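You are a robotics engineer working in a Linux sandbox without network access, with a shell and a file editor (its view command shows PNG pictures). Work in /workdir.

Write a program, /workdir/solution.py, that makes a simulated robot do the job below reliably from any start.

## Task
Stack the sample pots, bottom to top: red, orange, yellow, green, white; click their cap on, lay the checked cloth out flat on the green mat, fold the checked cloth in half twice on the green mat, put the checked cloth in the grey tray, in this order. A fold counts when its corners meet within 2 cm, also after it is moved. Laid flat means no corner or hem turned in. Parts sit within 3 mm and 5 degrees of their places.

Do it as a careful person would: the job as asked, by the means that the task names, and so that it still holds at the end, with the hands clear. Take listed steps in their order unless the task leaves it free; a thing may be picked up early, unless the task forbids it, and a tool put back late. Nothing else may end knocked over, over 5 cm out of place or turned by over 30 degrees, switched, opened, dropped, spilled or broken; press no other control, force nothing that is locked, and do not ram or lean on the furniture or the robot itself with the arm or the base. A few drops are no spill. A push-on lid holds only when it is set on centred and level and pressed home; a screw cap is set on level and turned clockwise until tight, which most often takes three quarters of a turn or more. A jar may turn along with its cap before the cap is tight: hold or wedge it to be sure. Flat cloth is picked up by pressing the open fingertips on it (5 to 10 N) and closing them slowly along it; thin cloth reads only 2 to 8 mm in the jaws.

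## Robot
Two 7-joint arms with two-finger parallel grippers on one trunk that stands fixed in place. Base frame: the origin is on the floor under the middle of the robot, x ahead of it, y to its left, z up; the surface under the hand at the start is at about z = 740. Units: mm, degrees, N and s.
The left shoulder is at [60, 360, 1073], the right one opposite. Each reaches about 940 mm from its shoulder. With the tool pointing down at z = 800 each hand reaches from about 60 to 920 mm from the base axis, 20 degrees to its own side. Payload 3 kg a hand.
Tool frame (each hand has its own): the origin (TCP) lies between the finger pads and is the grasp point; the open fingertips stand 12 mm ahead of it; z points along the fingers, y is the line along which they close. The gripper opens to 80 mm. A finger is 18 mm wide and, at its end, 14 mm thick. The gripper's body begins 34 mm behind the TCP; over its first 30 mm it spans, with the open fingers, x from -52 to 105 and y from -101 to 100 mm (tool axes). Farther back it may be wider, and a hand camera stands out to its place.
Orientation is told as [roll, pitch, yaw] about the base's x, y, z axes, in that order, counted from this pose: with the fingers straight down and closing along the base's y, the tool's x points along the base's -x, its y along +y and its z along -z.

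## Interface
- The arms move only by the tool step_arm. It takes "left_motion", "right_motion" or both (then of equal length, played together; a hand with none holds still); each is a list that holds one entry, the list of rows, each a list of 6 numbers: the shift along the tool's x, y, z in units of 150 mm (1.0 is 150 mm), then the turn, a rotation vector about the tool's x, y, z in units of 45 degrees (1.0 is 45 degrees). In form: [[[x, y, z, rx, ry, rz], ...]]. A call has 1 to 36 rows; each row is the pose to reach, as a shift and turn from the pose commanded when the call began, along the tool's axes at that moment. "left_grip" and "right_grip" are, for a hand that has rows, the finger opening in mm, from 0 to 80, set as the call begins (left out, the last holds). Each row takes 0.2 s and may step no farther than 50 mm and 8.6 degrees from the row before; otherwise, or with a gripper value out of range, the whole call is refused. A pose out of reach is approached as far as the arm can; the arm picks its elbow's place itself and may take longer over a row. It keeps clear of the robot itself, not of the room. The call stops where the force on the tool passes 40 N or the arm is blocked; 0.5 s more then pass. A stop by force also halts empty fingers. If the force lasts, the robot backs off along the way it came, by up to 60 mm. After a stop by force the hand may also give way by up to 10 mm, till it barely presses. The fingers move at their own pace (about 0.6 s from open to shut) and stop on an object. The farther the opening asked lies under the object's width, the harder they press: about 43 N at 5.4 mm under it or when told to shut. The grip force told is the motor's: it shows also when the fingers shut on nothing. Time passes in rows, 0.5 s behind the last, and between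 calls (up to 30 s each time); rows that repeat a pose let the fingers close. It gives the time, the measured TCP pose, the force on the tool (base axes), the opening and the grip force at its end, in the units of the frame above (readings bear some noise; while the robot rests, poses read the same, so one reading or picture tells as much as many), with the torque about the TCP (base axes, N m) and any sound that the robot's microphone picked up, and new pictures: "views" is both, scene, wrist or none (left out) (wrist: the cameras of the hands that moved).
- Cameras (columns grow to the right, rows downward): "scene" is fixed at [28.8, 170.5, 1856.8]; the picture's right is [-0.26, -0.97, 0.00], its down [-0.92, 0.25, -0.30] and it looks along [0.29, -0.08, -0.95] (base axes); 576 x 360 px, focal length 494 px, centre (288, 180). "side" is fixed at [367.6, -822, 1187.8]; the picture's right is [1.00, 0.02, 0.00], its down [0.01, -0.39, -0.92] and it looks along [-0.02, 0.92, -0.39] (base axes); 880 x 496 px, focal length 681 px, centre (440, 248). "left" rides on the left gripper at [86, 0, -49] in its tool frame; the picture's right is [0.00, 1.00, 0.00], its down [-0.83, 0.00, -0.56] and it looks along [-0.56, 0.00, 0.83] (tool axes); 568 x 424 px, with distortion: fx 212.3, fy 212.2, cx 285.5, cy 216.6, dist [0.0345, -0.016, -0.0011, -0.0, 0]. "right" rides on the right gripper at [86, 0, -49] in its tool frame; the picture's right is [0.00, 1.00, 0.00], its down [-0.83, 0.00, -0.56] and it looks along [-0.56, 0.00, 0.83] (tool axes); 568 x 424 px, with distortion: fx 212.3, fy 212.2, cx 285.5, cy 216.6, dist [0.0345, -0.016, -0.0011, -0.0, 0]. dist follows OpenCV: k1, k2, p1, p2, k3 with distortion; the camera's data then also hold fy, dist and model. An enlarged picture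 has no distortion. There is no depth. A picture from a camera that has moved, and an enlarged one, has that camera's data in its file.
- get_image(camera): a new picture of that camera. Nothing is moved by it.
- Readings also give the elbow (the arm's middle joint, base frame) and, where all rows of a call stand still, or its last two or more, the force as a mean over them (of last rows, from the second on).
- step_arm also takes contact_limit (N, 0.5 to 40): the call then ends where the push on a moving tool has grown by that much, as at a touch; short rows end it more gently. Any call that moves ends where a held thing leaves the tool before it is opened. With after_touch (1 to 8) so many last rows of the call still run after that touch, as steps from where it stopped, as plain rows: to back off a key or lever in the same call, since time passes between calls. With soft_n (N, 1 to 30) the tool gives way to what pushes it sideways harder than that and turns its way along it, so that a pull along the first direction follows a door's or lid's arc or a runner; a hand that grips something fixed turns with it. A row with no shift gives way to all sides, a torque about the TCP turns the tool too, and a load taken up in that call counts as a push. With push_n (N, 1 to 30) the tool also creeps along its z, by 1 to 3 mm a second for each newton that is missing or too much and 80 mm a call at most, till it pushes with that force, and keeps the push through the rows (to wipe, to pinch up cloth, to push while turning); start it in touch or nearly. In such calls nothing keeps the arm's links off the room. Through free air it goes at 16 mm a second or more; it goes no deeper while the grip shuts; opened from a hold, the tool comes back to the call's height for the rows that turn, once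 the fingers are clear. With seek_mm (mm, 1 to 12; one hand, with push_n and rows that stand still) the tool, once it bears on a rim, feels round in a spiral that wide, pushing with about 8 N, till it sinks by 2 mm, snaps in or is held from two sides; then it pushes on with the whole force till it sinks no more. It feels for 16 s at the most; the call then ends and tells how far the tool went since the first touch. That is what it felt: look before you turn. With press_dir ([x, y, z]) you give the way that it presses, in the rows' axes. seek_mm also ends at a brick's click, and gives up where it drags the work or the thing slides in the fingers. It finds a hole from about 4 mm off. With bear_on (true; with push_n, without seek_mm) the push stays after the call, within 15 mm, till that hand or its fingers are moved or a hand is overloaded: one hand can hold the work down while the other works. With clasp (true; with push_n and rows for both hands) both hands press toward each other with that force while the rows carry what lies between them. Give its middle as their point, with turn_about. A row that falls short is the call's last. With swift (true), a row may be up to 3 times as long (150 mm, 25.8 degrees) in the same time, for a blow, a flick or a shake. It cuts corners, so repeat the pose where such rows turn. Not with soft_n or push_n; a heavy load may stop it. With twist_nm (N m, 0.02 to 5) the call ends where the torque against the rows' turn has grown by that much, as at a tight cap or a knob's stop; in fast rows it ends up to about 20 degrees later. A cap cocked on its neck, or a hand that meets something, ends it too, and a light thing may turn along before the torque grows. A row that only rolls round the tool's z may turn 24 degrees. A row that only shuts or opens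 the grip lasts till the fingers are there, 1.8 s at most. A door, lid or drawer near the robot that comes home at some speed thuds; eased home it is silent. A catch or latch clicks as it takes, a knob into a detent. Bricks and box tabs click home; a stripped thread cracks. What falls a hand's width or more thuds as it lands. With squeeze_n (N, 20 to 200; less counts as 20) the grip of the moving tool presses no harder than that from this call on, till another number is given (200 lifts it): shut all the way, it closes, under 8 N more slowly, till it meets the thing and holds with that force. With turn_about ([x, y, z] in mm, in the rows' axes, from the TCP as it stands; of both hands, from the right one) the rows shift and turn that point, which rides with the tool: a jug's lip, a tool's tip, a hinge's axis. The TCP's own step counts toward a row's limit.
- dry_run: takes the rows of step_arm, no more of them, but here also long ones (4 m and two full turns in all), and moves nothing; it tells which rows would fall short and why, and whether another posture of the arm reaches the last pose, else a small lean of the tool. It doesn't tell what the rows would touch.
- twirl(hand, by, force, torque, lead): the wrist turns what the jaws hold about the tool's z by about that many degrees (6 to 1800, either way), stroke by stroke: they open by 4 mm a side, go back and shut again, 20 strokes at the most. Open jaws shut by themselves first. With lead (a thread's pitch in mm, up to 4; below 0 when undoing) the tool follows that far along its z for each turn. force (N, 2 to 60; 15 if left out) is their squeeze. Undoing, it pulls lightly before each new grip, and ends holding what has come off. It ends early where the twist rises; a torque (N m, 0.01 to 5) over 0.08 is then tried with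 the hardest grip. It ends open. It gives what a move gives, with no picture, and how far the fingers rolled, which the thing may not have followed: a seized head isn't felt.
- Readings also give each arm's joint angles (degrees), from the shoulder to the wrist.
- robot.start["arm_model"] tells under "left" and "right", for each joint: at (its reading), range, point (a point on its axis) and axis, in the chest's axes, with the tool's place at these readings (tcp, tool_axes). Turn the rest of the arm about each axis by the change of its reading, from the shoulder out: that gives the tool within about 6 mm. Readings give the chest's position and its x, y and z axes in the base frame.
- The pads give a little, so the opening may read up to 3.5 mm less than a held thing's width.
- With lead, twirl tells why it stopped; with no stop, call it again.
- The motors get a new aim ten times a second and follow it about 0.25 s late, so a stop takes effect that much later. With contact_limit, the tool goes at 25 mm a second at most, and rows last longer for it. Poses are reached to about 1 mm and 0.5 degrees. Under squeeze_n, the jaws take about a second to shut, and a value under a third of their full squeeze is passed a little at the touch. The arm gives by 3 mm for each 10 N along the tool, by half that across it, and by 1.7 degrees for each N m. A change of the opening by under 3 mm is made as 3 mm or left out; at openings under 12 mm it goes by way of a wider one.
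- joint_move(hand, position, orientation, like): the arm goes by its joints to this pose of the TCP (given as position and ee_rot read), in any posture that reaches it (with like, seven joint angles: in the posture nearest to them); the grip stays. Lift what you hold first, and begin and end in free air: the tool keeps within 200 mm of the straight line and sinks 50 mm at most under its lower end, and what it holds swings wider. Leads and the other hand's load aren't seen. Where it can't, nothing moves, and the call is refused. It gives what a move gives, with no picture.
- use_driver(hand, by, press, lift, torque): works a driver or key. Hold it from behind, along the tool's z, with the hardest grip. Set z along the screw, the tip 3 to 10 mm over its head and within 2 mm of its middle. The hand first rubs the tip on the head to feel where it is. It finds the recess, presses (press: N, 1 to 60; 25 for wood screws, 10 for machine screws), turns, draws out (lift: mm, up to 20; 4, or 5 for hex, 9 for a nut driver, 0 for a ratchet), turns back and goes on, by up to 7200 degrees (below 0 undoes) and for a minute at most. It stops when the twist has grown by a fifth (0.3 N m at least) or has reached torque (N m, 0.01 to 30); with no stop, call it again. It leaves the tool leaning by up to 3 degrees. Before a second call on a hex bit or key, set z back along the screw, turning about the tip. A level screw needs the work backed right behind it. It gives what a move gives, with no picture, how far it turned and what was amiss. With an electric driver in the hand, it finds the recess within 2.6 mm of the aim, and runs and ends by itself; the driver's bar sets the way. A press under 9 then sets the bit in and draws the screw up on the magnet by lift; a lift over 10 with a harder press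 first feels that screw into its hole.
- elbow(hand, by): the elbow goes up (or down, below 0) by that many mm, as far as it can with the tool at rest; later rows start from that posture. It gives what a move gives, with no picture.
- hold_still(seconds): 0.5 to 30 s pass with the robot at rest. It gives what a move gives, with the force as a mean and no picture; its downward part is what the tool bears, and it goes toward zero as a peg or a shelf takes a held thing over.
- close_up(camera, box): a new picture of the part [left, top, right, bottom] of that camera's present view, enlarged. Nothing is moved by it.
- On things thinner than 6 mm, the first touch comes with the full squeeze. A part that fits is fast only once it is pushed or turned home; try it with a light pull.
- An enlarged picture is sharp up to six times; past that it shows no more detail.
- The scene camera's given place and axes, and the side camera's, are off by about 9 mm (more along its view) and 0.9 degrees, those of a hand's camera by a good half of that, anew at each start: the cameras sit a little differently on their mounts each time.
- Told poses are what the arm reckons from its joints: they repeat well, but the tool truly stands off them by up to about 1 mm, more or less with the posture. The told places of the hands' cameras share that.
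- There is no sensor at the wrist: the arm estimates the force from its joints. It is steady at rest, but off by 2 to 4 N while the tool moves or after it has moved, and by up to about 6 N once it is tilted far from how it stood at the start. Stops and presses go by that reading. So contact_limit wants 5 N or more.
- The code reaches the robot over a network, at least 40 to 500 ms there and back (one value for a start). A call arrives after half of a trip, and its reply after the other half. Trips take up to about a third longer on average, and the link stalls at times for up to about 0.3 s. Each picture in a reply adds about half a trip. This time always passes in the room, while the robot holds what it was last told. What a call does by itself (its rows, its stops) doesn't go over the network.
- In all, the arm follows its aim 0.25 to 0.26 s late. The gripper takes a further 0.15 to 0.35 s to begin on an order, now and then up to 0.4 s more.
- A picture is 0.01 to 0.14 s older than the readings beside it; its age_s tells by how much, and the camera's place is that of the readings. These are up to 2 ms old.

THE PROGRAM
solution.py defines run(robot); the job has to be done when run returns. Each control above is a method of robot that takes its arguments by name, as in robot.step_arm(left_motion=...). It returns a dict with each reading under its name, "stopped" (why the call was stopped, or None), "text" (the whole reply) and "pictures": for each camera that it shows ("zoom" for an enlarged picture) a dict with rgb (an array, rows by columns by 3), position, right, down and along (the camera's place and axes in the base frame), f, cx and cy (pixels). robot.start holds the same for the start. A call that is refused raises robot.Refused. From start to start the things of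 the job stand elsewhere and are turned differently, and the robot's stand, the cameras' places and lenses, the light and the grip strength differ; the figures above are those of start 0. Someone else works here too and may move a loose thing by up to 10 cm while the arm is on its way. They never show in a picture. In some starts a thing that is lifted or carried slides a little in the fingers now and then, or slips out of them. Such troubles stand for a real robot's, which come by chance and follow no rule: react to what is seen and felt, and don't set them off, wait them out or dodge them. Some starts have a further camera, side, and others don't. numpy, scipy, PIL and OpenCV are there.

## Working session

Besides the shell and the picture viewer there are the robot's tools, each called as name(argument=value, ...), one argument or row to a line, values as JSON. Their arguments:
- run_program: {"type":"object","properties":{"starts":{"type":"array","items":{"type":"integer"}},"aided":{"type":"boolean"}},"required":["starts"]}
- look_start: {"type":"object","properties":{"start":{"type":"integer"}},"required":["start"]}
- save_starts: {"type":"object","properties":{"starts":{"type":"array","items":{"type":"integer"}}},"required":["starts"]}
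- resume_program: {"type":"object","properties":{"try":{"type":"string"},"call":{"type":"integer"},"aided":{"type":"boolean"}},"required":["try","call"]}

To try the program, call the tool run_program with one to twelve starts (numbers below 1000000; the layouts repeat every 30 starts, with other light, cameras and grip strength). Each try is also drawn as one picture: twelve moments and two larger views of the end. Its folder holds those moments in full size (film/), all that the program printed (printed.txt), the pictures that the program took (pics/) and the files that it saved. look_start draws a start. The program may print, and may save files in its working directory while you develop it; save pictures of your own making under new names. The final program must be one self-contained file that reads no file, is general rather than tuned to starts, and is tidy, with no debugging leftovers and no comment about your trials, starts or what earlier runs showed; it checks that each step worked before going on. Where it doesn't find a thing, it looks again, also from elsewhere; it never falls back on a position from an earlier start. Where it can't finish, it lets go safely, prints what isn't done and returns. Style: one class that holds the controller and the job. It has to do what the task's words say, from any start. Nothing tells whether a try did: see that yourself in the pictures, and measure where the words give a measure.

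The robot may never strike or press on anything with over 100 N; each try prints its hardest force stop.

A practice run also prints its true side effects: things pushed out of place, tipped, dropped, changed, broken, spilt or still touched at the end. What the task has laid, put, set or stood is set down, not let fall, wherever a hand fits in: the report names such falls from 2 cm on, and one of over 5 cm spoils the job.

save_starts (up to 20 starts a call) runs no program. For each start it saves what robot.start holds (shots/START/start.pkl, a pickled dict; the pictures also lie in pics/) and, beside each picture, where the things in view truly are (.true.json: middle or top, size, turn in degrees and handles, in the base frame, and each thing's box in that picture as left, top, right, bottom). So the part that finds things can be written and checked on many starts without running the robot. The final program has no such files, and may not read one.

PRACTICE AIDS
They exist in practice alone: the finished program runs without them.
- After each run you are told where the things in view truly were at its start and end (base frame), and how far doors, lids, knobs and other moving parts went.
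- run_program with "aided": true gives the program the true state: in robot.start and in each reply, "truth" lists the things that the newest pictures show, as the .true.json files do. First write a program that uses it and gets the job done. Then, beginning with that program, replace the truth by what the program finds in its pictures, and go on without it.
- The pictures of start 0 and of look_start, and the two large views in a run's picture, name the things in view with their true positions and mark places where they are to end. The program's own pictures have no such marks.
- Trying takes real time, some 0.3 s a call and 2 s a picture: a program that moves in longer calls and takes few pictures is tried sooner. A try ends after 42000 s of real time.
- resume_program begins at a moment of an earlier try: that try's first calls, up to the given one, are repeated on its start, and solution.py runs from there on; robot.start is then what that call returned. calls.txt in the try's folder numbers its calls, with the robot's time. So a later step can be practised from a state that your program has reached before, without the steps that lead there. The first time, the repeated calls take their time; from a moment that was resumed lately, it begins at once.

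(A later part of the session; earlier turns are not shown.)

```bash
cd /workdir && ls && wc -l src/*.py solution.py && cat dev/r_var.py && cat dev/mk.sh && ls runs | tail -5
```

```text
dev
pics
runs
shots
solution.py
src
src_052
src_060
src_064
src_081
src_096
src_113
src_139
src_156
src_167
src_169
start0
summ.py
   118 src/a_head.py
   175 src/b_cam.py
    80 src/c_pots.py
   181 src/d_cloth.py
   139 src/e_core.py
   190 src/f_pots.py
   362 src/g_spread.py
   224 src/h_fold.py
     4 src/z_run.py
  1582 solution.py
  3055 total
spy_on('fold_second',vary(CREEP=[0,1.0,1.0,1.0],AJAR=[9,14]))
def run(robot):
    global LIMIT; LIMIT=1750
    j=Job(Spy(robot)); j.run()
    with suppress(GiveUp):
        while j.robot.t<LIMIT-400:
            j.folds=0; j.fold_cloth(); j.clear_hands()
# usage: sh dev/mk.sh <<EOF  (run function on stdin)
cd /workdir; cat src/[a-y]_*.py dev/dbg.py - > solution.py; python3 -m py_compile solution.py && rm -rf __pycache__
169_start277
169_start278
170_start271
171_start271
172_start271
```

```bash
cd /workdir && cat src/a_head.py src/b_cam.py src/c_pots.py
```

```text
"""Stacks and caps the sample pots, then spreads the checked cloth, folds it twice and puts it in the tray.

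Everything is found with the hand cameras, whose mounts are first calibrated on the grid of the mat.
Lengths are in mm, angles in degrees, and places in the base frame.
"""
from contextlib import suppress
from itertools import permutations

import cv2
import numpy as np
from scipy import ndimage, optimize
from scipy.spatial import cKDTree
from scipy.spatial.transform import Rotation

HANDS = ("left", "right")
SIDE = {"left": 1, "right": -1}
X, Y, Z = np.eye(3)
SHOULDER = {hand: 60 * X + 360 * SIDE[hand] * Y for hand in HANDS}
WRIST = 207.0           # how far the wrist is behind the TCP
ELBOW_IN = (-75, -25, 85, 120, 25, 90, 0)   # the right arm's joints for reaching in close to its shoulder
SWIFT = 148.0           # the length of a row in a fling
FINGER_LINE = 0.24      # the fingers hide what lies lower than this in a hand picture (tangent of the angle)

TABLE, TABLE_EDGE = 740.0, 235.0
MAT = np.array([440.0, 570.0])
MAT_GRID = 50.0
TRAY = np.array([229.0, 259.0])
TRAY_RIM, TRAY_FLOOR = 30.0, 4.0

# The parts of the stack from the bottom up, with their looks as looks_of tells them.
PARTS = {"red": (1.0, 0.0, 0), "orange": (0.45, -0.5, 0), "yellow": (0.1, -0.75, 0), "green": (-0.15, -0.75, 0),
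         "white": (0.08, -0.1, 0), "cap": (0.0, 0.0, 1)}
POT_RADIUS, POT_HEIGHT, CAP_HEIGHT, NESTING = 26.0, 40.0, 17.0, 6.0

LONG, SHORT, CHECK_PERIOD = 412.0, 352.0, 40.0
# The least and the greatest length and width that the cloth shows when it is roughly spread, and after each good fold.
SPREAD = (388, 328), (436, 376)
FOLDED = ((398, 338), (428, 368)), ((202, 342), (222, 370)), ((200, 170), (220, 193))
BITE = 30.0             # how much of a corner the jaws take
TWO_LAYERS = 3.1        # the widest opening of jaws that hold a ridge of single cloth
WIDEST = np.hypot(LONG, SHORT) - 2 * BITE
GAP = 8.0               # how far outside an edge the outer finger comes down for a pinch
PAT = 4.5               # the height at which the fingertips flatten cloth without bearing on the mat
# How the hands take the cloth: the yaw that each prefers, counted from the straight way out of its shoulder, and its pitch.
CASTING = {"left": (69, 25), "right": (-69, 15)}
LAYING = {"left": (69, 0), "right": (40, 0)}
# The way of a hand that casts hanging cloth out behind it: along the mat and above it, in lengths of the cloth.
CAST = ((0.59, 0.93), (0.41, 0.92), (0.22, 0.92), (0.04, 0.92), (0.22, 0.83), (1.0, 0.02))
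CREEP, AJAR = 1.0, 9
STEPS = 300             # how often the cloth is looked at and handled before the job is given up


class Setback(Exception):
    """A step did not work, but may be tried again."""


class GiveUp(Exception):
    """The job cannot be finished."""


# Geometry

def at(point, height):
    return np.array([point[0], point[1], height], float)


def unit(vector):
    return vector / np.linalg.norm(vector)


def apart(first, second):
    """The distance between points, seen from above."""
    return np.linalg.norm((first - second)[..., :2], axis=-1)


def heading(angle):
    return np.cos(np.radians(angle)) * X + np.sin(np.radians(angle)) * Y


def bearing(vector):
    return np.degrees(np.arctan2(vector[1], vector[0]))


def nearest_turn(angle, wanted, period):
    return wanted + (angle - wanted + period / 2) % period - period / 2


def turn(rotation_vector):
    return Rotation.from_rotvec(rotation_vector, degrees=True).as_matrix()


def turn_between(first, second):
    return Rotation.from_matrix(first.T @ second).as_rotvec(degrees=True)


def tool(yaw=0.0, pitch=0.0, roll=0.0):
    """The tool's axes; a positive pitch leans the hand so that its camera rises."""
    return Rotation.from_euler("xyz", [roll, pitch, yaw], degrees=True).as_matrix() @ np.diag([-1.0, 1.0, -1.0])


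def pointed(axes, towards, angle):
    """These axes, leaned so that the fingers point a little towards a level direction."""
    return turn(np.cross(-Z, towards) * angle) @ axes


def jaws_along(hand, point, direction, hold):
    """The axes within a hand's range at which its jaws close best along a level direction, and how far they are off."""
    straight, (preferred, pitch) = bearing(point - SHOULDER[hand]), hold[hand]
    yaw = nearest_turn(bearing(direction) + 90, straight + preferred, 180)
    skew = np.clip(yaw, straight - 120, straight + 120) - yaw
    return tool(yaw + skew, max(pitch, np.interp(apart(point, SHOULDER[hand]), [250, 350], [28, 0]))), skew


def tcp_over(point, axes):
    """Where the TCP is when the lowest edges of the fingertips are at this point."""
    return point - 12 * axes[:, 2] + 9 * axes[:, 0] * np.clip(10 * axes[2, 0], -1, 1)


# Pictures

def axes_of(picture):
    return np.array([picture["right"], picture["down"], picture["along"]], float).T


def lens_of(picture):
    matrix = np.array([[picture["f"], 0, picture["cx"] - 0.5],
                       [0, picture.get("fy", picture["f"]), picture["cy"] - 0.5],
                       [0, 0, 1.0]])
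    return matrix, np.asarray(picture.get("dist", np.zeros(5)), float)


def remounted(picture, mount):
    """The picture with its camera shifted and turned by the six numbers of a mount's error."""
    axes = axes_of(picture)
    right, down, along = (axes @ turn(mount[3:])).T
    return dict(picture, position=picture["position"] + axes @ mount[:3], right=right, down=down, along=along)


def project(picture, points):
    """The pixels of these points, and which of them are in free view."""
    local = (np.asarray(points, float) - picture["position"]) @ axes_of(picture)
    depth = np.maximum(local[..., 2], 1.0)
    x, y = local[..., 0] / depth, local[..., 1] / depth
    matrix, (k1, k2, p1, p2, k3) = lens_of(picture)
    r2 = np.minimum(x * x + y * y, 3.0)
    radial = 1 + r2 * (k1 + r2 * (k2 + r2 * k3))
    u = matrix[0, 0] * (x * radial + 2 * p1 * x * y + p2 * (r2 + 2 * x * x)) + matrix[0, 2]
    v = matrix[1, 1] * (y * radial + 2 * p2 * x * y + p1 * (r2 + 2 * y * y)) + matrix[1, 2]
    rows, cols = picture["rgb"].shape[:2]
    seen = (local[..., 2] > 1) & (u >= 0) & (u <= cols - 1) & (v >= 0) & (v <= rows - 1) & (y < FINGER_LINE)
    return np.stack([u, v], -1), seen


def colours_at(picture, points):
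    """The colours that the picture shows at a two-dimensional array of points, and which are in free view."""
    pixels, seen = project(picture, points)
    return cv2.remap(picture["rgb"], pixels.astype(np.float32), None, cv2.INTER_LINEAR,
                     borderMode=cv2.BORDER_REPLICATE), seen


def local_rays(picture, pixels):
    flat = cv2.undistortPoints(np.asarray(pixels, float).reshape(-1, 1, 2), *lens_of(picture))[:, 0]
    return np.c_[flat, np.ones(len(flat))]


def on_plane(picture, rays, height):
    ways = rays @ axes_of(picture).T
    return (picture["position"] + ways * ((height - picture["position"][2]) / np.minimum(ways[:, 2:], -1e-3)))[:, :2]


def level_grid(middle, reach, cell=1.0):
    """Points on a level plane round a middle; rows run along x and columns along y."""
    x, y = np.meshgrid(*(np.arange(-r, r + cell / 2, cell) for r in reach), indexing="ij")
    return middle + x[..., None] * X + y[..., None] * Y


def tints(rgb, blur=1.0):
    """How red and how blue each pixel is against its green, whatever its brightness."""
    light = np.log(cv2.GaussianBlur(rgb.astype(np.float32), (0, 0), blur) + 6)
    return light[..., 0] - light[..., 1], light[..., 2] - light[..., 1]


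def disc(radius):
    return cv2.getStructuringElement(cv2.MORPH_ELLIPSE, (2 * radius + 1,) * 2)


def peak(values):
    return np.unravel_index(np.argmax(values), values.shape)


def correlate(values, pattern):
    return cv2.filter2D(values.astype(np.float32), -1, pattern.astype(np.float32), borderType=cv2.BORDER_CONSTANT)


def edge_field(rgb, blur, faint):
    """Edge strength from 0 to 1 at each pixel, as a complex number whose angle is twice that of the edge's normal."""
    light = cv2.GaussianBlur(np.log(rgb.astype(np.float32) + 12), (0, 0), blur)
    light -= 0.5 * light.mean(2, keepdims=True)
    slope = np.gradient(light, axis=1) + 1j * np.gradient(light, axis=0)
    return (slope ** 2).sum(2) / ((np.abs(slope) ** 2).sum(2) + faint ** 2)


def match_edges(field, outline):
    """For each place, the share of an outline, given like an edge field, that is found there."""
    return (correlate(field.real, outline.real) + correlate(field.imag, outline.imag)) / np.abs(outline).sum()


# Mat and tray

def mat_coloured(rgb):
    red, blue = tints(rgb, 2.0)
    return (red < -0.12) & (blue < -0.06)


def outside(points, middle, angle, size):
    """How far points lie outside a level rectangle, seen from above; negative within it."""
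    return (np.abs((points - middle) @ turn(angle * Z))[..., :2] - size / 2).max(-1)


def find_mat(picture):
    """The middle of the green rectangle that has no green round about, or None."""
    grid = level_grid(at(picture["position"], TABLE), MAT, 3)
    rgb, seen = colours_at(picture, grid)
    distance = outside(level_grid(0 * Z, (360, 360), 3), 0 * Z, 0, MAT)
    pattern = -distance * np.exp(-(distance / 16) ** 2)
    match = correlate(np.where(mat_coloured(rgb), 1, -1) * seen, pattern) / np.abs(pattern).sum()
    return grid[peak(match)] if match.max() > 0.5 else None


def find_tray(picture, middle):
    """The middle, turn and size of the rectangle of edges that is the tray's rim, or None."""
    grid = level_grid(middle + TRAY_RIM * Z, (270, 290), 2)
    rgb, seen = colours_at(picture, grid)
    field = edge_field(rgb, 0.7, 0.03) * seen
    best, clearest = None, 0.52
    for angle in range(-30, 31):
        distance = outside(level_grid(0 * Z, (180, 180), 2), 0 * Z, angle, TRAY)
        normal = np.gradient(distance, axis=1) + 1j * np.gradient(distance, axis=0)
        match = match_edges(field, np.exp(2j * np.angle(normal) - (distance / 2) ** 2))
        if match.max() > clearest:
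            best, clearest = (grid[peak(match)], angle, TRAY), match.max()
    return best


def grid_lines(picture, mat):
    """Rays to points on the thin pale lines of the mat, and the base axis that each line runs across."""
    grey = np.log(picture["rgb"].astype(np.float32).sum(2) + 20)
    d = {order: ndimage.gaussian_filter(grey, 1.3, order=order) for order in ((0, 1), (1, 0), (0, 2), (2, 0), (1, 1))}
    angle = 0.5 * np.arctan2(-2 * d[1, 1], d[2, 0] - d[0, 2])
    nx, ny = np.cos(angle), np.sin(angle)
    curve = d[0, 2] * nx * nx + 2 * d[1, 1] * nx * ny + d[2, 0] * ny * ny
    shift = -(d[0, 1] * nx + d[1, 0] * ny) / np.minimum(curve, -1e-6)
    inside = cv2.erode(mat_coloured(picture["rgb"]).astype(np.uint8), disc(4)) > 0
    v, u = np.nonzero(inside & (curve < -0.022) & (np.abs(shift) < 0.55))
    if not len(v):
        return np.zeros((0, 3)), np.zeros(0, int)
    normals = np.c_[nx[v, u], ny[v, u]]
    pixels = np.c_[u, v] + normals * shift[v, u][:, None]
    rays = local_rays(picture, pixels)
    places = on_plane(picture, rays, TABLE)
    ways = np.abs(on_plane(picture, local_rays(picture, pixels + normals[:, ::-1] * [1, -1]), TABLE) - places)
    steep = np.linalg.norm(places - picture["position"][:2], axis=1) < 1.3 * (picture["position"][2] - TABLE)
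    on_mat = (np.abs(places - mat[:2]) < MAT / 2 - 15).all(1)
    good = np.nonzero(on_mat & steep & (ways.min(1) < 0.2 * ways.max(1)))[0]
    good = good[::max(1, len(good) // 500)]
    return rays[good], ways[good].argmin(1)


def fit_mounts(views, mat):
    """The mount errors that bring the grid lines of all (hand, picture) views together, and the worst misfit."""
    lines = [(HANDS.index(hand), picture, *grid_lines(picture, mat)) for hand, picture in views]
    if min(len(rays) for _, _, rays, _ in lines) < 60:
        return None, np.inf

    def misfits(values):
        pitch = MAT_GRID + values[15]
        for index, picture, rays, across in lines:
            places = on_plane(remounted(picture, values[6 * index:6 * index + 6]), rays, TABLE + values[16])
            places = (places - mat[:2]) @ turn(values[14] * Z)[:2, :2] - values[12:14]
            yield (places[np.arange(len(across)), across] + pitch / 2) % pitch - pitch / 2

    def residuals(values):
        return np.concatenate([*misfits(values), values[:12] * np.tile([0.1, 0.1, 0.1, 1, 1, 1], 2)])

    values = np.zeros(17)
    phases = np.exp(2j * np.pi * residuals(values)[:-12] / MAT_GRID)
    across = np.concatenate([line[3] for line in lines])
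    values[12:14] = [np.angle(phases[across == axis].sum()) * MAT_GRID / (2 * np.pi) for axis in (0, 1)]
    for scale in (5, 0.7):
        values = optimize.least_squares(residuals, values, loss="cauchy", f_scale=scale).x
    return dict(zip(HANDS, values[:12].reshape(2, 6))), max(np.median(np.abs(m)) for m in misfits(values))


# Pots and cap

def looks_of(picture, top):
    """How red and how blue the rim round a top is, and 1 if its middle is black, else 0."""
    round_it = np.array([heading(angle) for angle in range(0, 360, 6)])
    middle, rim, beside = np.log(colours_at(picture, top + np.array([12, 24.3, 34])[:, None, None] * round_it)[0] + 6.0)
    red, _, blue = np.median(rim - rim[:, [1]], axis=0)
    return np.array([red, blue, np.median(middle.max(1)) < np.percentile(beside[:, 1], 70) - 0.15])


def find_rims(picture, middle, reach):
    """The round tops of a pot's size on the level of the middle, the clearest first."""
    grid = level_grid(middle, np.add(reach, POT_RADIUS + 4))
    rgb, seen = colours_at(picture, grid)
    offset = np.arange(-30, 31)[None, :] + 1j * np.arange(-30, 31)[:, None]
    ring = np.exp(2j * np.angle(offset) - (np.abs(offset) - POT_RADIUS) ** 2)
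    match = match_edges(edge_field(rgb, 0.8, 0.03) * seen, ring)
    peaks = (match > 0.62) & (match == ndimage.maximum_filter(match, 61))
    return list(grid[peaks][np.argsort(-match[peaks])])


def find_parts(picture, middle, reach):
    """The top and the looks of each pot, and of the cap, that stands on the level of the middle."""
    for height in (POT_HEIGHT, CAP_HEIGHT):
        for top in find_rims(picture, middle + height * Z, reach):
            looks = looks_of(picture, top)
            if looks[2] == (height == CAP_HEIGHT):
                yield top, looks


def name_parts(parts, names):
    """Gives these names to the parts whose looks suit them best when all are taken together."""
    if not parts:
        return {}
    misfit = np.array([[np.linalg.norm(looks - PARTS[name]) for _, looks in parts] for name in names])
    return {names[row]: parts[col][0] for row, col in zip(*optimize.linear_sum_assignment(np.minimum(misfit, 0.5) ** 2))
            if misfit[row, col] < 0.5}


def find_toppled(picture, tray):
    """The top of a pot that lies on its side in the tray, told by its bright rim, and the bearing of its foot."""
    grid = level_grid(at(tray[0], TABLE + TRAY_FLOOR + 1.7 * POT_RADIUS), TRAY / 2 + 30)
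    light = np.log(colours_at(picture, grid)[0] + 6.0)
    bright = np.clip((light - np.median(light, axis=(0, 1))).max(-1), 0, 0.7) * (outside(grid, *tray) < -3)
    best, clearest = None, 0.2
    for angle in range(0, 360, 4):
        def mean_in(x, y, *size):
            within = outside(level_grid(0 * Z, (42, 42)) @ turn(angle * Z), x * X + y * Y, 0, np.array(size)) < 0
            return correlate(bright, within / within.sum())

        ground = np.max([mean_in(-5, 0, 6, 46), mean_in(4, 33, 7, 10), mean_in(4, -33, 7, 10)], axis=0)
        match = mean_in(4, 0, 7, 48) - ground + 0.3 * (mean_in(22, 0, 20, 36) - ground)
        if match.max() > clearest:
            best, clearest = (at(grid[peak(match)], TABLE + TRAY_FLOOR + POT_RADIUS), angle), match.max()
    return best


def fit_rim(picture, name, top, reach):
    """The shift of a top, within this reach, at which the visible edges of its rim fit the picture best."""
    out = np.array([heading(angle) for angle in range(0, 360, 8)])
    facing = (out @ (picture["position"] - top) > POT_RADIUS)[:, None]
    if name == "cap":
        points = POT_RADIUS * out - np.where(facing, 11, 3) * Z
    else:
        points = np.r_[POT_RADIUS * out - 8 * facing * Z, 22.5 * out - 6 * ~facing * Z]
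    points = top + np.stack([points, points + 0.01 * np.cross(Z, points)])
    field = edge_field(picture["rgb"], 1.2, 0.02)
    scale = picture["f"] / np.linalg.norm(picture["position"] - top)
    best, spans = np.zeros(3), np.array(reach, float)
    for _ in range(6):
        smooth = ndimage.gaussian_filter(field, max(1.0, scale * spans[0] / 8))
        steps = np.meshgrid(*(np.linspace(-span, span, 7) if span else [0] for span in spans))
        tries = best + np.stack(steps, -1).reshape(-1, 3)
        pixels = project(picture, points[:, None] + tries[:, None])[0]
        found = ndimage.map_coordinates(smooth, [pixels[0, ..., 1], pixels[0, ..., 0]], order=1)
        clearness = -(found * np.exp(-2j * np.angle((pixels[1] - pixels[0]) @ [1, 1j]))).real.mean(1)
        best, spans = tries[clearness.argmax()], spans / 2
    return best
```

```bash
cd /workdir && cat src/d_cloth.py src/e_core.py
```

```text
# The cloth, as the points of the table that it covers, one to the square mm

def cloth_coloured(picture, grid):
    """Which points of a grid of mm are near a red check and as red as a white one; the pink checks tell the light."""
    rgb, seen = colours_at(picture, grid)
    red, blue = tints(rgb)
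    checked = (cv2.dilate((seen & (red > 0.6) & (blue > -0.6)).astype(np.uint8), disc(30)) > 0) & seen & (blue > -0.6)
    pale = red[checked & (0 < red) & (red < 0.6)]
    return checked & (red > np.percentile(pale, 65) - 0.37) if len(pale) else checked


def find_cloth(picture, mat):
    """The largest patch of cloth colour, or None."""
    grid = level_grid(mat + 2 * Z, (330, 400))
    patches = ndimage.label(cv2.morphologyEx(cloth_coloured(picture, grid).astype(np.uint8), cv2.MORPH_OPEN, disc(2)))[0]
    sizes = np.bincount(patches.ravel(), minlength=2)[1:]
    return grid[ndimage.binary_fill_holes(patches == 1 + sizes.argmax())] if sizes.max() > 8000 else None


def dyed_part(picture, cloth, angle):
    """The checks that are redder than their neighbours along the nearest edge; others may look like a grey ground."""
    offsets = level_grid(0 * Z, (260, 260))
    grid = cloth.mean(0) + offsets @ turn(angle * Z).T
    red = tints(colours_at(picture, grid)[0], 1.5)[0]
    beside = [np.maximum(np.roll(red, 20, axis), np.roll(red, -20, axis)) for axis in (0, 1)]
    dyed = red > 0.09 + np.where(np.abs(offsets) @ (Y - X) > (LONG - SHORT) / 4, *beside)
    within = cKDTree(cloth).query(grid, distance_upper_bound=1)[0] < 1
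    return grid[cv2.morphologyEx((dyed & within).astype(np.uint8), cv2.MORPH_OPEN, disc(2)) > 0]


def tip_of(cloth, direction):
    """The tip of the cloth that points farthest in this direction, and the way from it into the cloth."""
    tip = cloth[np.argmax(cloth @ direction)]
    return tip, unit(cloth[np.linalg.norm(cloth - tip, axis=1) < 40].mean(0) - tip)


def clean_corners(picture, cloth):
    """The cloth's tips as (point, inward, score); a corner that lies open, with checks square to its hems, scores 1."""
    steps = np.arange(3, 59, 2.0)
    along, across = np.meshgrid(steps, steps)
    waves = [wave(2 * np.pi * way.ravel() / CHECK_PERIOD) for way in (along, across) for wave in (np.sin, np.cos)]
    checks = np.linalg.qr(np.transpose(waves - np.mean(waves, axis=1, keepdims=True)))[0]
    found = []
    for direction in range(0, 360, 15):
        tip, inward = tip_of(cloth, heading(direction))
        quarters = np.sum(np.linalg.norm(cloth - tip, axis=1) < 50) / (np.pi / 4 * 50 ** 2)
        for angle in bearing(inward) + np.arange(-8, 9, 4):
            square = tip + along[..., None] * heading(angle - 45) + across[..., None] * heading(angle + 45)
            red = tints(colours_at(picture, square)[0])[0].ravel()
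            fit = np.sum((red @ checks) ** 2) / (red.var() * len(red) + 1e-6)
            found.append((tip, heading(angle), fit - 0.5 * abs(quarters - 1.08)))
    found.sort(key=lambda corner: -corner[2])
    return [corner for index, corner in enumerate(found)
            if all(np.linalg.norm(corner[0] - other[0]) > 30 for other in found[:index])]


def hem_line(cloth, outward):
    """The straight line along the cloth's outermost stretches on this side, as a normal and its product with them."""
    along = np.cross(Z, outward)
    slots = np.round(cloth @ along / 10).astype(int)
    labels = np.unique(slots)
    labels = labels[len(labels) // 10:len(labels) - len(labels) // 10]
    places, reaches = 10.0 * labels, ndimage.maximum(cloth @ outward, slots - slots.min(), labels - slots.min())
    weights = np.ones(len(places))
    for _ in range(6):
        slope, offset = np.polyfit(places, reaches, 1, w=weights)
        weights = 1 / (1 + np.maximum(slope * places + offset - reaches, 0))
    return (outward - slope * along)[:2], offset


def corners_of(cloth):
    """Where the sides of cloth that lies about square to the table meet, by the signs of x and y from its middle."""
    angle = nearest_turn(cv2.minAreaRect(cloth[:, :2].astype(np.float32))[2], 0, 90)
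    ends = {x: hem_line(cloth, x * heading(angle)) for x in (1, -1)}
    sides = {y: hem_line(cloth, y * heading(angle + 90)) for y in (1, -1)}
    return {(x, y): at(np.linalg.lstsq(*zip(ends[x], sides[y]), rcond=None)[0], TABLE) for x in ends for y in sides}


def lie_of(cloth):
    """The middle of the cloth's outline, and its turn."""
    corners = corners_of(cloth)
    return np.mean([*corners.values()], axis=0), bearing(sum(y * corner for (_, y), corner in corners.items())) - 90


def sides_of(cloth):
    """The lengths of the far and the left side, and those of the near and the right side."""
    corners = corners_of(cloth)
    return np.array([[apart(corners[s, 1], corners[s, -1]), apart(corners[1, s], corners[-1, s])] for s in (1, -1)])


def measures(cloth, least, most, filled=0.955):
    """Whether the cloth fills an outline that lies across the table and has sides within these limits."""
    sides = sides_of(cloth)
    return ((least < sides) & (sides < most)).all() and len(cloth) > filled * sides.mean(0).prod()


def dents_of(cloth):
    """Where a corner or hem falls short of the cloth's straight outline, as (depth, point, outward), deepest first."""
    corners = corners_of(cloth)
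    rim = [(corner, unit(x * X + y * Y)) for (x, y), corner in corners.items()]
    for sign in (1, -1):
        rim += [(point, sign * X) for point in np.linspace(corners[sign, -1], corners[sign, 1], 28)[2:-2]]
        rim += [(point, sign * Y) for point in np.linspace(corners[-1, sign], corners[1, sign], 24)[2:-2]]
    depths = cKDTree(cloth[:, :2]).query([point[:2] for point, _ in rim])[0]
    dents = []
    for index in np.argsort(-depths):
        if all(apart(rim[index][0], point) > 45 for _, point, _ in dents):
            dents.append((depths[index], *rim[index]))
    return dents


def lies_flat(cloth, slack):
    return measures(cloth, *FOLDED[0]) and len(cloth) > 0.975 * LONG * SHORT and dents_of(cloth)[0][0] < slack


def corner_frame(cloth, x, y):
    """The corner with these signs, and the ways from it along its two sides."""
    corners = corners_of(cloth)
    return corners[x, y], np.array([unit(corners[-x, y] - corners[x, y]), unit(corners[x, -y] - corners[x, y])])


def check_phases(picture, corner, sides, start=25, periods=2):
    """Where the red stripes lie along the two sides that run from a corner, as the angles of complex numbers."""
    steps = start + np.arange(periods * CHECK_PERIOD)
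    red = tints(colours_at(picture, corner + steps[:, None, None] * sides[0] + steps[:, None] * sides[1])[0])[0]
    return np.array([red.mean(1), red.mean(0)]) @ np.exp(2j * np.pi * steps / CHECK_PERIOD)


def stripe_phase(picture, middle, along):
    """Where the red stripes lie round this point along a level direction, as the angle of a complex number."""
    steps = np.arange(CHECK_PERIOD) - CHECK_PERIOD / 2
    patch = middle + steps[:, None, None] * along + np.arange(-4, 5)[:, None] * np.cross(Z, along)
    return tints(colours_at(picture, patch)[0])[0].mean(1) @ np.exp(2j * np.pi * steps / CHECK_PERIOD)


def stripe_border(picture, middle, along):
    """The nearest point on a border between stripes along a level direction; the cloth's middle lines are such."""
    return middle + along * check_shift(stripe_phase(picture, middle + 2 * Z, along) ** 2, -1) / 2


def check_shift(phases, reference, about=0):
    """How far the checks are shifted along both sides, taking the shift that is nearest to what is expected."""
    return nearest_turn(np.angle(phases / reference) * CHECK_PERIOD / (2 * np.pi), about, CHECK_PERIOD)


def shortfall(picture, corner, sides, reference):
    """How far the top layer's corner lies from this one, told by the phases that its checks had on the flat cloth."""
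    rough = check_shift(check_phases(picture, corner, sides), reference, 12)
    return np.linalg.norm(rough + check_shift(check_phases(picture, corner + rough @ sides, sides, 8, 1), reference))


def lies_across(cloth):
    """Whether the cloth reaches as far across the table, and as far along it, as if its long hems ran across."""
    depth, width = np.ptp(cloth @ turn(lie_of(cloth)[1] * Z), axis=0)[:2]
    return SHORT - 40 < depth < SHORT + 28 < width < LONG + 40


def far_tips(cloth):
    """The (point, inward) far corners of cloth that lies about square to the table, for both hands."""
    ways = {hand: heading(lie_of(cloth)[1] + 45 * SIDE[hand]) for hand in HANDS}
    return {hand: (cloth[cloth @ way > (cloth @ way).max() - 5].mean(0), -way) for hand, way in ways.items()}


def near_tip(cloth, side):
    """Where the near corner on this side would reach if it lay open, and the way out of the cloth there."""
    corner, sides = corner_frame(cloth, -1, side)
    part = cloth[apart(cloth, corner) < apart(cloth, corner).min() + 70]
    return corner + ((part - corner) @ sides.T).min(0) @ sides, -unit(sides.sum(0))


def far_long_hem(corners):
    """The (point, inward) corners of a long hem that lies open on the cloth's far side, for both hands, or None."""
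    for left, right in permutations([corner for corner in corners if corner[2] > 0.45], 2):
        hem = left[0] - right[0]
        square = bearing(hem) + 90
        skews = nearest_turn(np.array([bearing(left[1]) - 45, bearing(right[1]) + 45]) - square, 0, 360)
        if SHORT + 20 < np.linalg.norm(hem) < LONG + 15 and abs(square - 180) < 25 and np.abs(skews).max() < 32:
            return {"left": left[:2], "right": right[:2]}
    return None


class Job:
    """The controller of both arms and the job that it does."""

    def __init__(self, robot):
        self.robot = robot
        self.state = robot.start
        self.aim = {hand: self.pose(hand) for hand in HANDS}
        self.mount = {hand: np.zeros(6) for hand in HANDS}
        self.mat = self.tray = self.view = None
        self.heard = ""
        self.stack = []
        self.corners = []
        self.misses = []
        self.phases = {}
        self.flings = self.lays = self.smoothings = self.inspections = self.span = self.folds = 0

    # Moving

    def pose(self, hand):
        roll, pitch, yaw = self.state[hand + "_ee_rot"]
        return np.array(self.state[hand + "_position"], float), tool(yaw, pitch, roll)

    def place(self, hand):
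        return self.pose(hand)[0]

    def opening(self, hand):
        return self.state[hand + "_opening"]

    def rows_through(self, ways, step):
        """Evenly spaced poses that take each hand through its waypoints, all hands in step."""
        rows = {hand: [self.aim[hand]] for hand in ways}
        for goals in zip(*ways.values()):
            legs = {hand: (*rows[hand][-1], point - rows[hand][-1][0], turn_between(rows[hand][-1][1], axes))
                    for hand, (point, axes) in zip(ways, goals)}
            count = max(max(np.linalg.norm(shift) / step, np.linalg.norm(spin) / (24 if step == SWIFT else 8))
                        for _, _, shift, spin in legs.values())
            shares = np.linspace(0, 1, max(1, int(np.ceil(count))) + 1)[1:]
            for hand, (point, axes, shift, spin) in legs.items():
                rows[hand] += [(point + share * shift, axes @ turn(share * spin)) for share in shares]
        return {hand: poses[1:] for hand, poses in rows.items()}

    def move(self, ways, step=40.0, grip=None, rest=0, pressing=False, **options):
        """Takes hands to a (point, axes) pose or through a list of them; returns why it stopped early, or None."""
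        ways = {hand: way if isinstance(way, list) else [way] for hand, way in ways.items()}
        rows = self.rows_through({hand: way + way[-1:] * rest for hand, way in ways.items()}, step)
        if grip is not None:
            options.update({hand + "_grip": float(grip) for hand in ways})
        for first in range(0, len(next(iter(rows.values()))), 36):
            for hand in ways:
                origin, frame = self.aim[hand]
                part = rows[hand][first:first + 36]
                options[hand + "_motion"] = [[[*map(float, (point - origin) @ frame / 150),
                                               *map(float, turn_between(frame, axes) / 45)] for point, axes in part]]
                self.aim[hand] = part[-1]
            self.state = self.robot.step_arm(swift=step == SWIFT, **options)
            self.heard += self.state["text"].partition("heard")[2]
            for hand in ways:
                (point, axes), (aimed_point, aimed_axes) = self.pose(hand), self.aim[hand]
                astray = np.linalg.norm(point - aimed_point) > 2 or np.linalg.norm(turn_between(axes, aimed_axes)) > 1
                if self.state["stopped"] or (astray and not pressing):
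                    self.aim[hand] = point, axes
            if self.state["stopped"] or "out of reach" in self.state["text"]:
                break
        return self.state["stopped"]

    def travel(self, ways, **options):
        """A move that nothing should stop."""
        stopped = self.move(ways, **options)
        if stopped:
            raise Setback(stopped)

    def shifted(self, hand, shift):
        return self.aim[hand][0] + shift, self.aim[hand][1]

    def raised(self, hand, height):
        """The pose to which a hand rises; close to its shoulder it has to lean out to do so."""
        point, axes = self.shifted(hand, Z * max(0.0, height - self.aim[hand][0][2]))
        cramped = np.clip(325 - apart(point - WRIST * axes[:, 2], SHOULDER[hand]), 0, 80)
        return point, pointed(axes, unit(at(SHOULDER[hand] - point, 0)), np.degrees(cramped / WRIST))

    def set_grip(self, hands, opening, **options):
        return self.move({hand: self.aim[hand] for hand in hands}, grip=opening, **options)

    def take_posture(self, hand, like):
        """Brings the arm as near to these joint angles as it can be with the hand where it is."""
        with suppress(self.robot.Refused):
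            self.state = self.robot.joint_move(hand=hand, position=self.state[hand + "_position"],
                                               orientation=self.state[hand + "_ee_rot"], like=[*map(float, like)])
            self.aim[hand] = self.pose(hand)

    def untwist(self, hand):
        """Brings the elbow back up if the arm has swung it aside to reach a place near its shoulder."""
        if abs(self.state[hand + "_joint angles"][2]) > 45:
            self.take_posture(hand, (bearing(self.place(hand) - SHOULDER[hand]), 0, 0, 120, 0, 60, 0))

    # Looking

    def picture(self, hand, box=None):
        reply = self.robot.close_up(camera=hand, box=box) if box else self.robot.get_image(camera=hand)
        return remounted(next(iter(reply["pictures"].values())), self.mount[hand])

    def get_bearings(self):
        """Finds the mat and calibrates both hand cameras on its grid."""
        aside = at((500, -330), 1080), tool()
        for y in (300, 450, 150):
            self.travel({"left": (at((580, y), 1130), tool(0, 24)), "right": aside}, grip=80)
            overview = self.picture("left")
            self.mat = find_mat(overview)
            if self.mat is not None:
                break
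        else:
            raise GiveUp("the green mat was not found")
        stations = {"left": [(120, 0, 260, tool(0, 30)), (80, 60, 160, tool(70)), (80, 0, 160, tool()),
                             (80, -30, 160, tool(-90))],
                    "right": [(-20, -220, 240, tool(40, 25)), (-50, -200, 160, tool(120)),
                              (-20, -200, 160, tool(-30))]}
        for shift in (0 * X, 30 * X + 20 * Z):
            views = []
            for hand, poses in stations.items():
                for *offset, axes in poses:
                    self.travel({hand: (self.mat + offset + shift, axes)})
                    views.append((hand, self.picture(hand)))
                self.park(hand)
            mounts, misfit = fit_mounts(views, self.mat)
            if misfit < 0.8:
                self.mount = mounts
                refined = find_mat(remounted(overview, mounts["left"]))
                self.mat = self.mat if refined is None else refined
                return
        raise GiveUp("the hand cameras could not be calibrated")

    def berth(self, hand):
        return self.mat + ([0, 250, 310] if hand == "left" else [-20, -480, 310]), tool()

    def park(self, *hands):
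        for hand in hands:
            self.travel({hand: [self.raised(hand, 880), self.berth(hand)]})
            self.untwist(hand)
```

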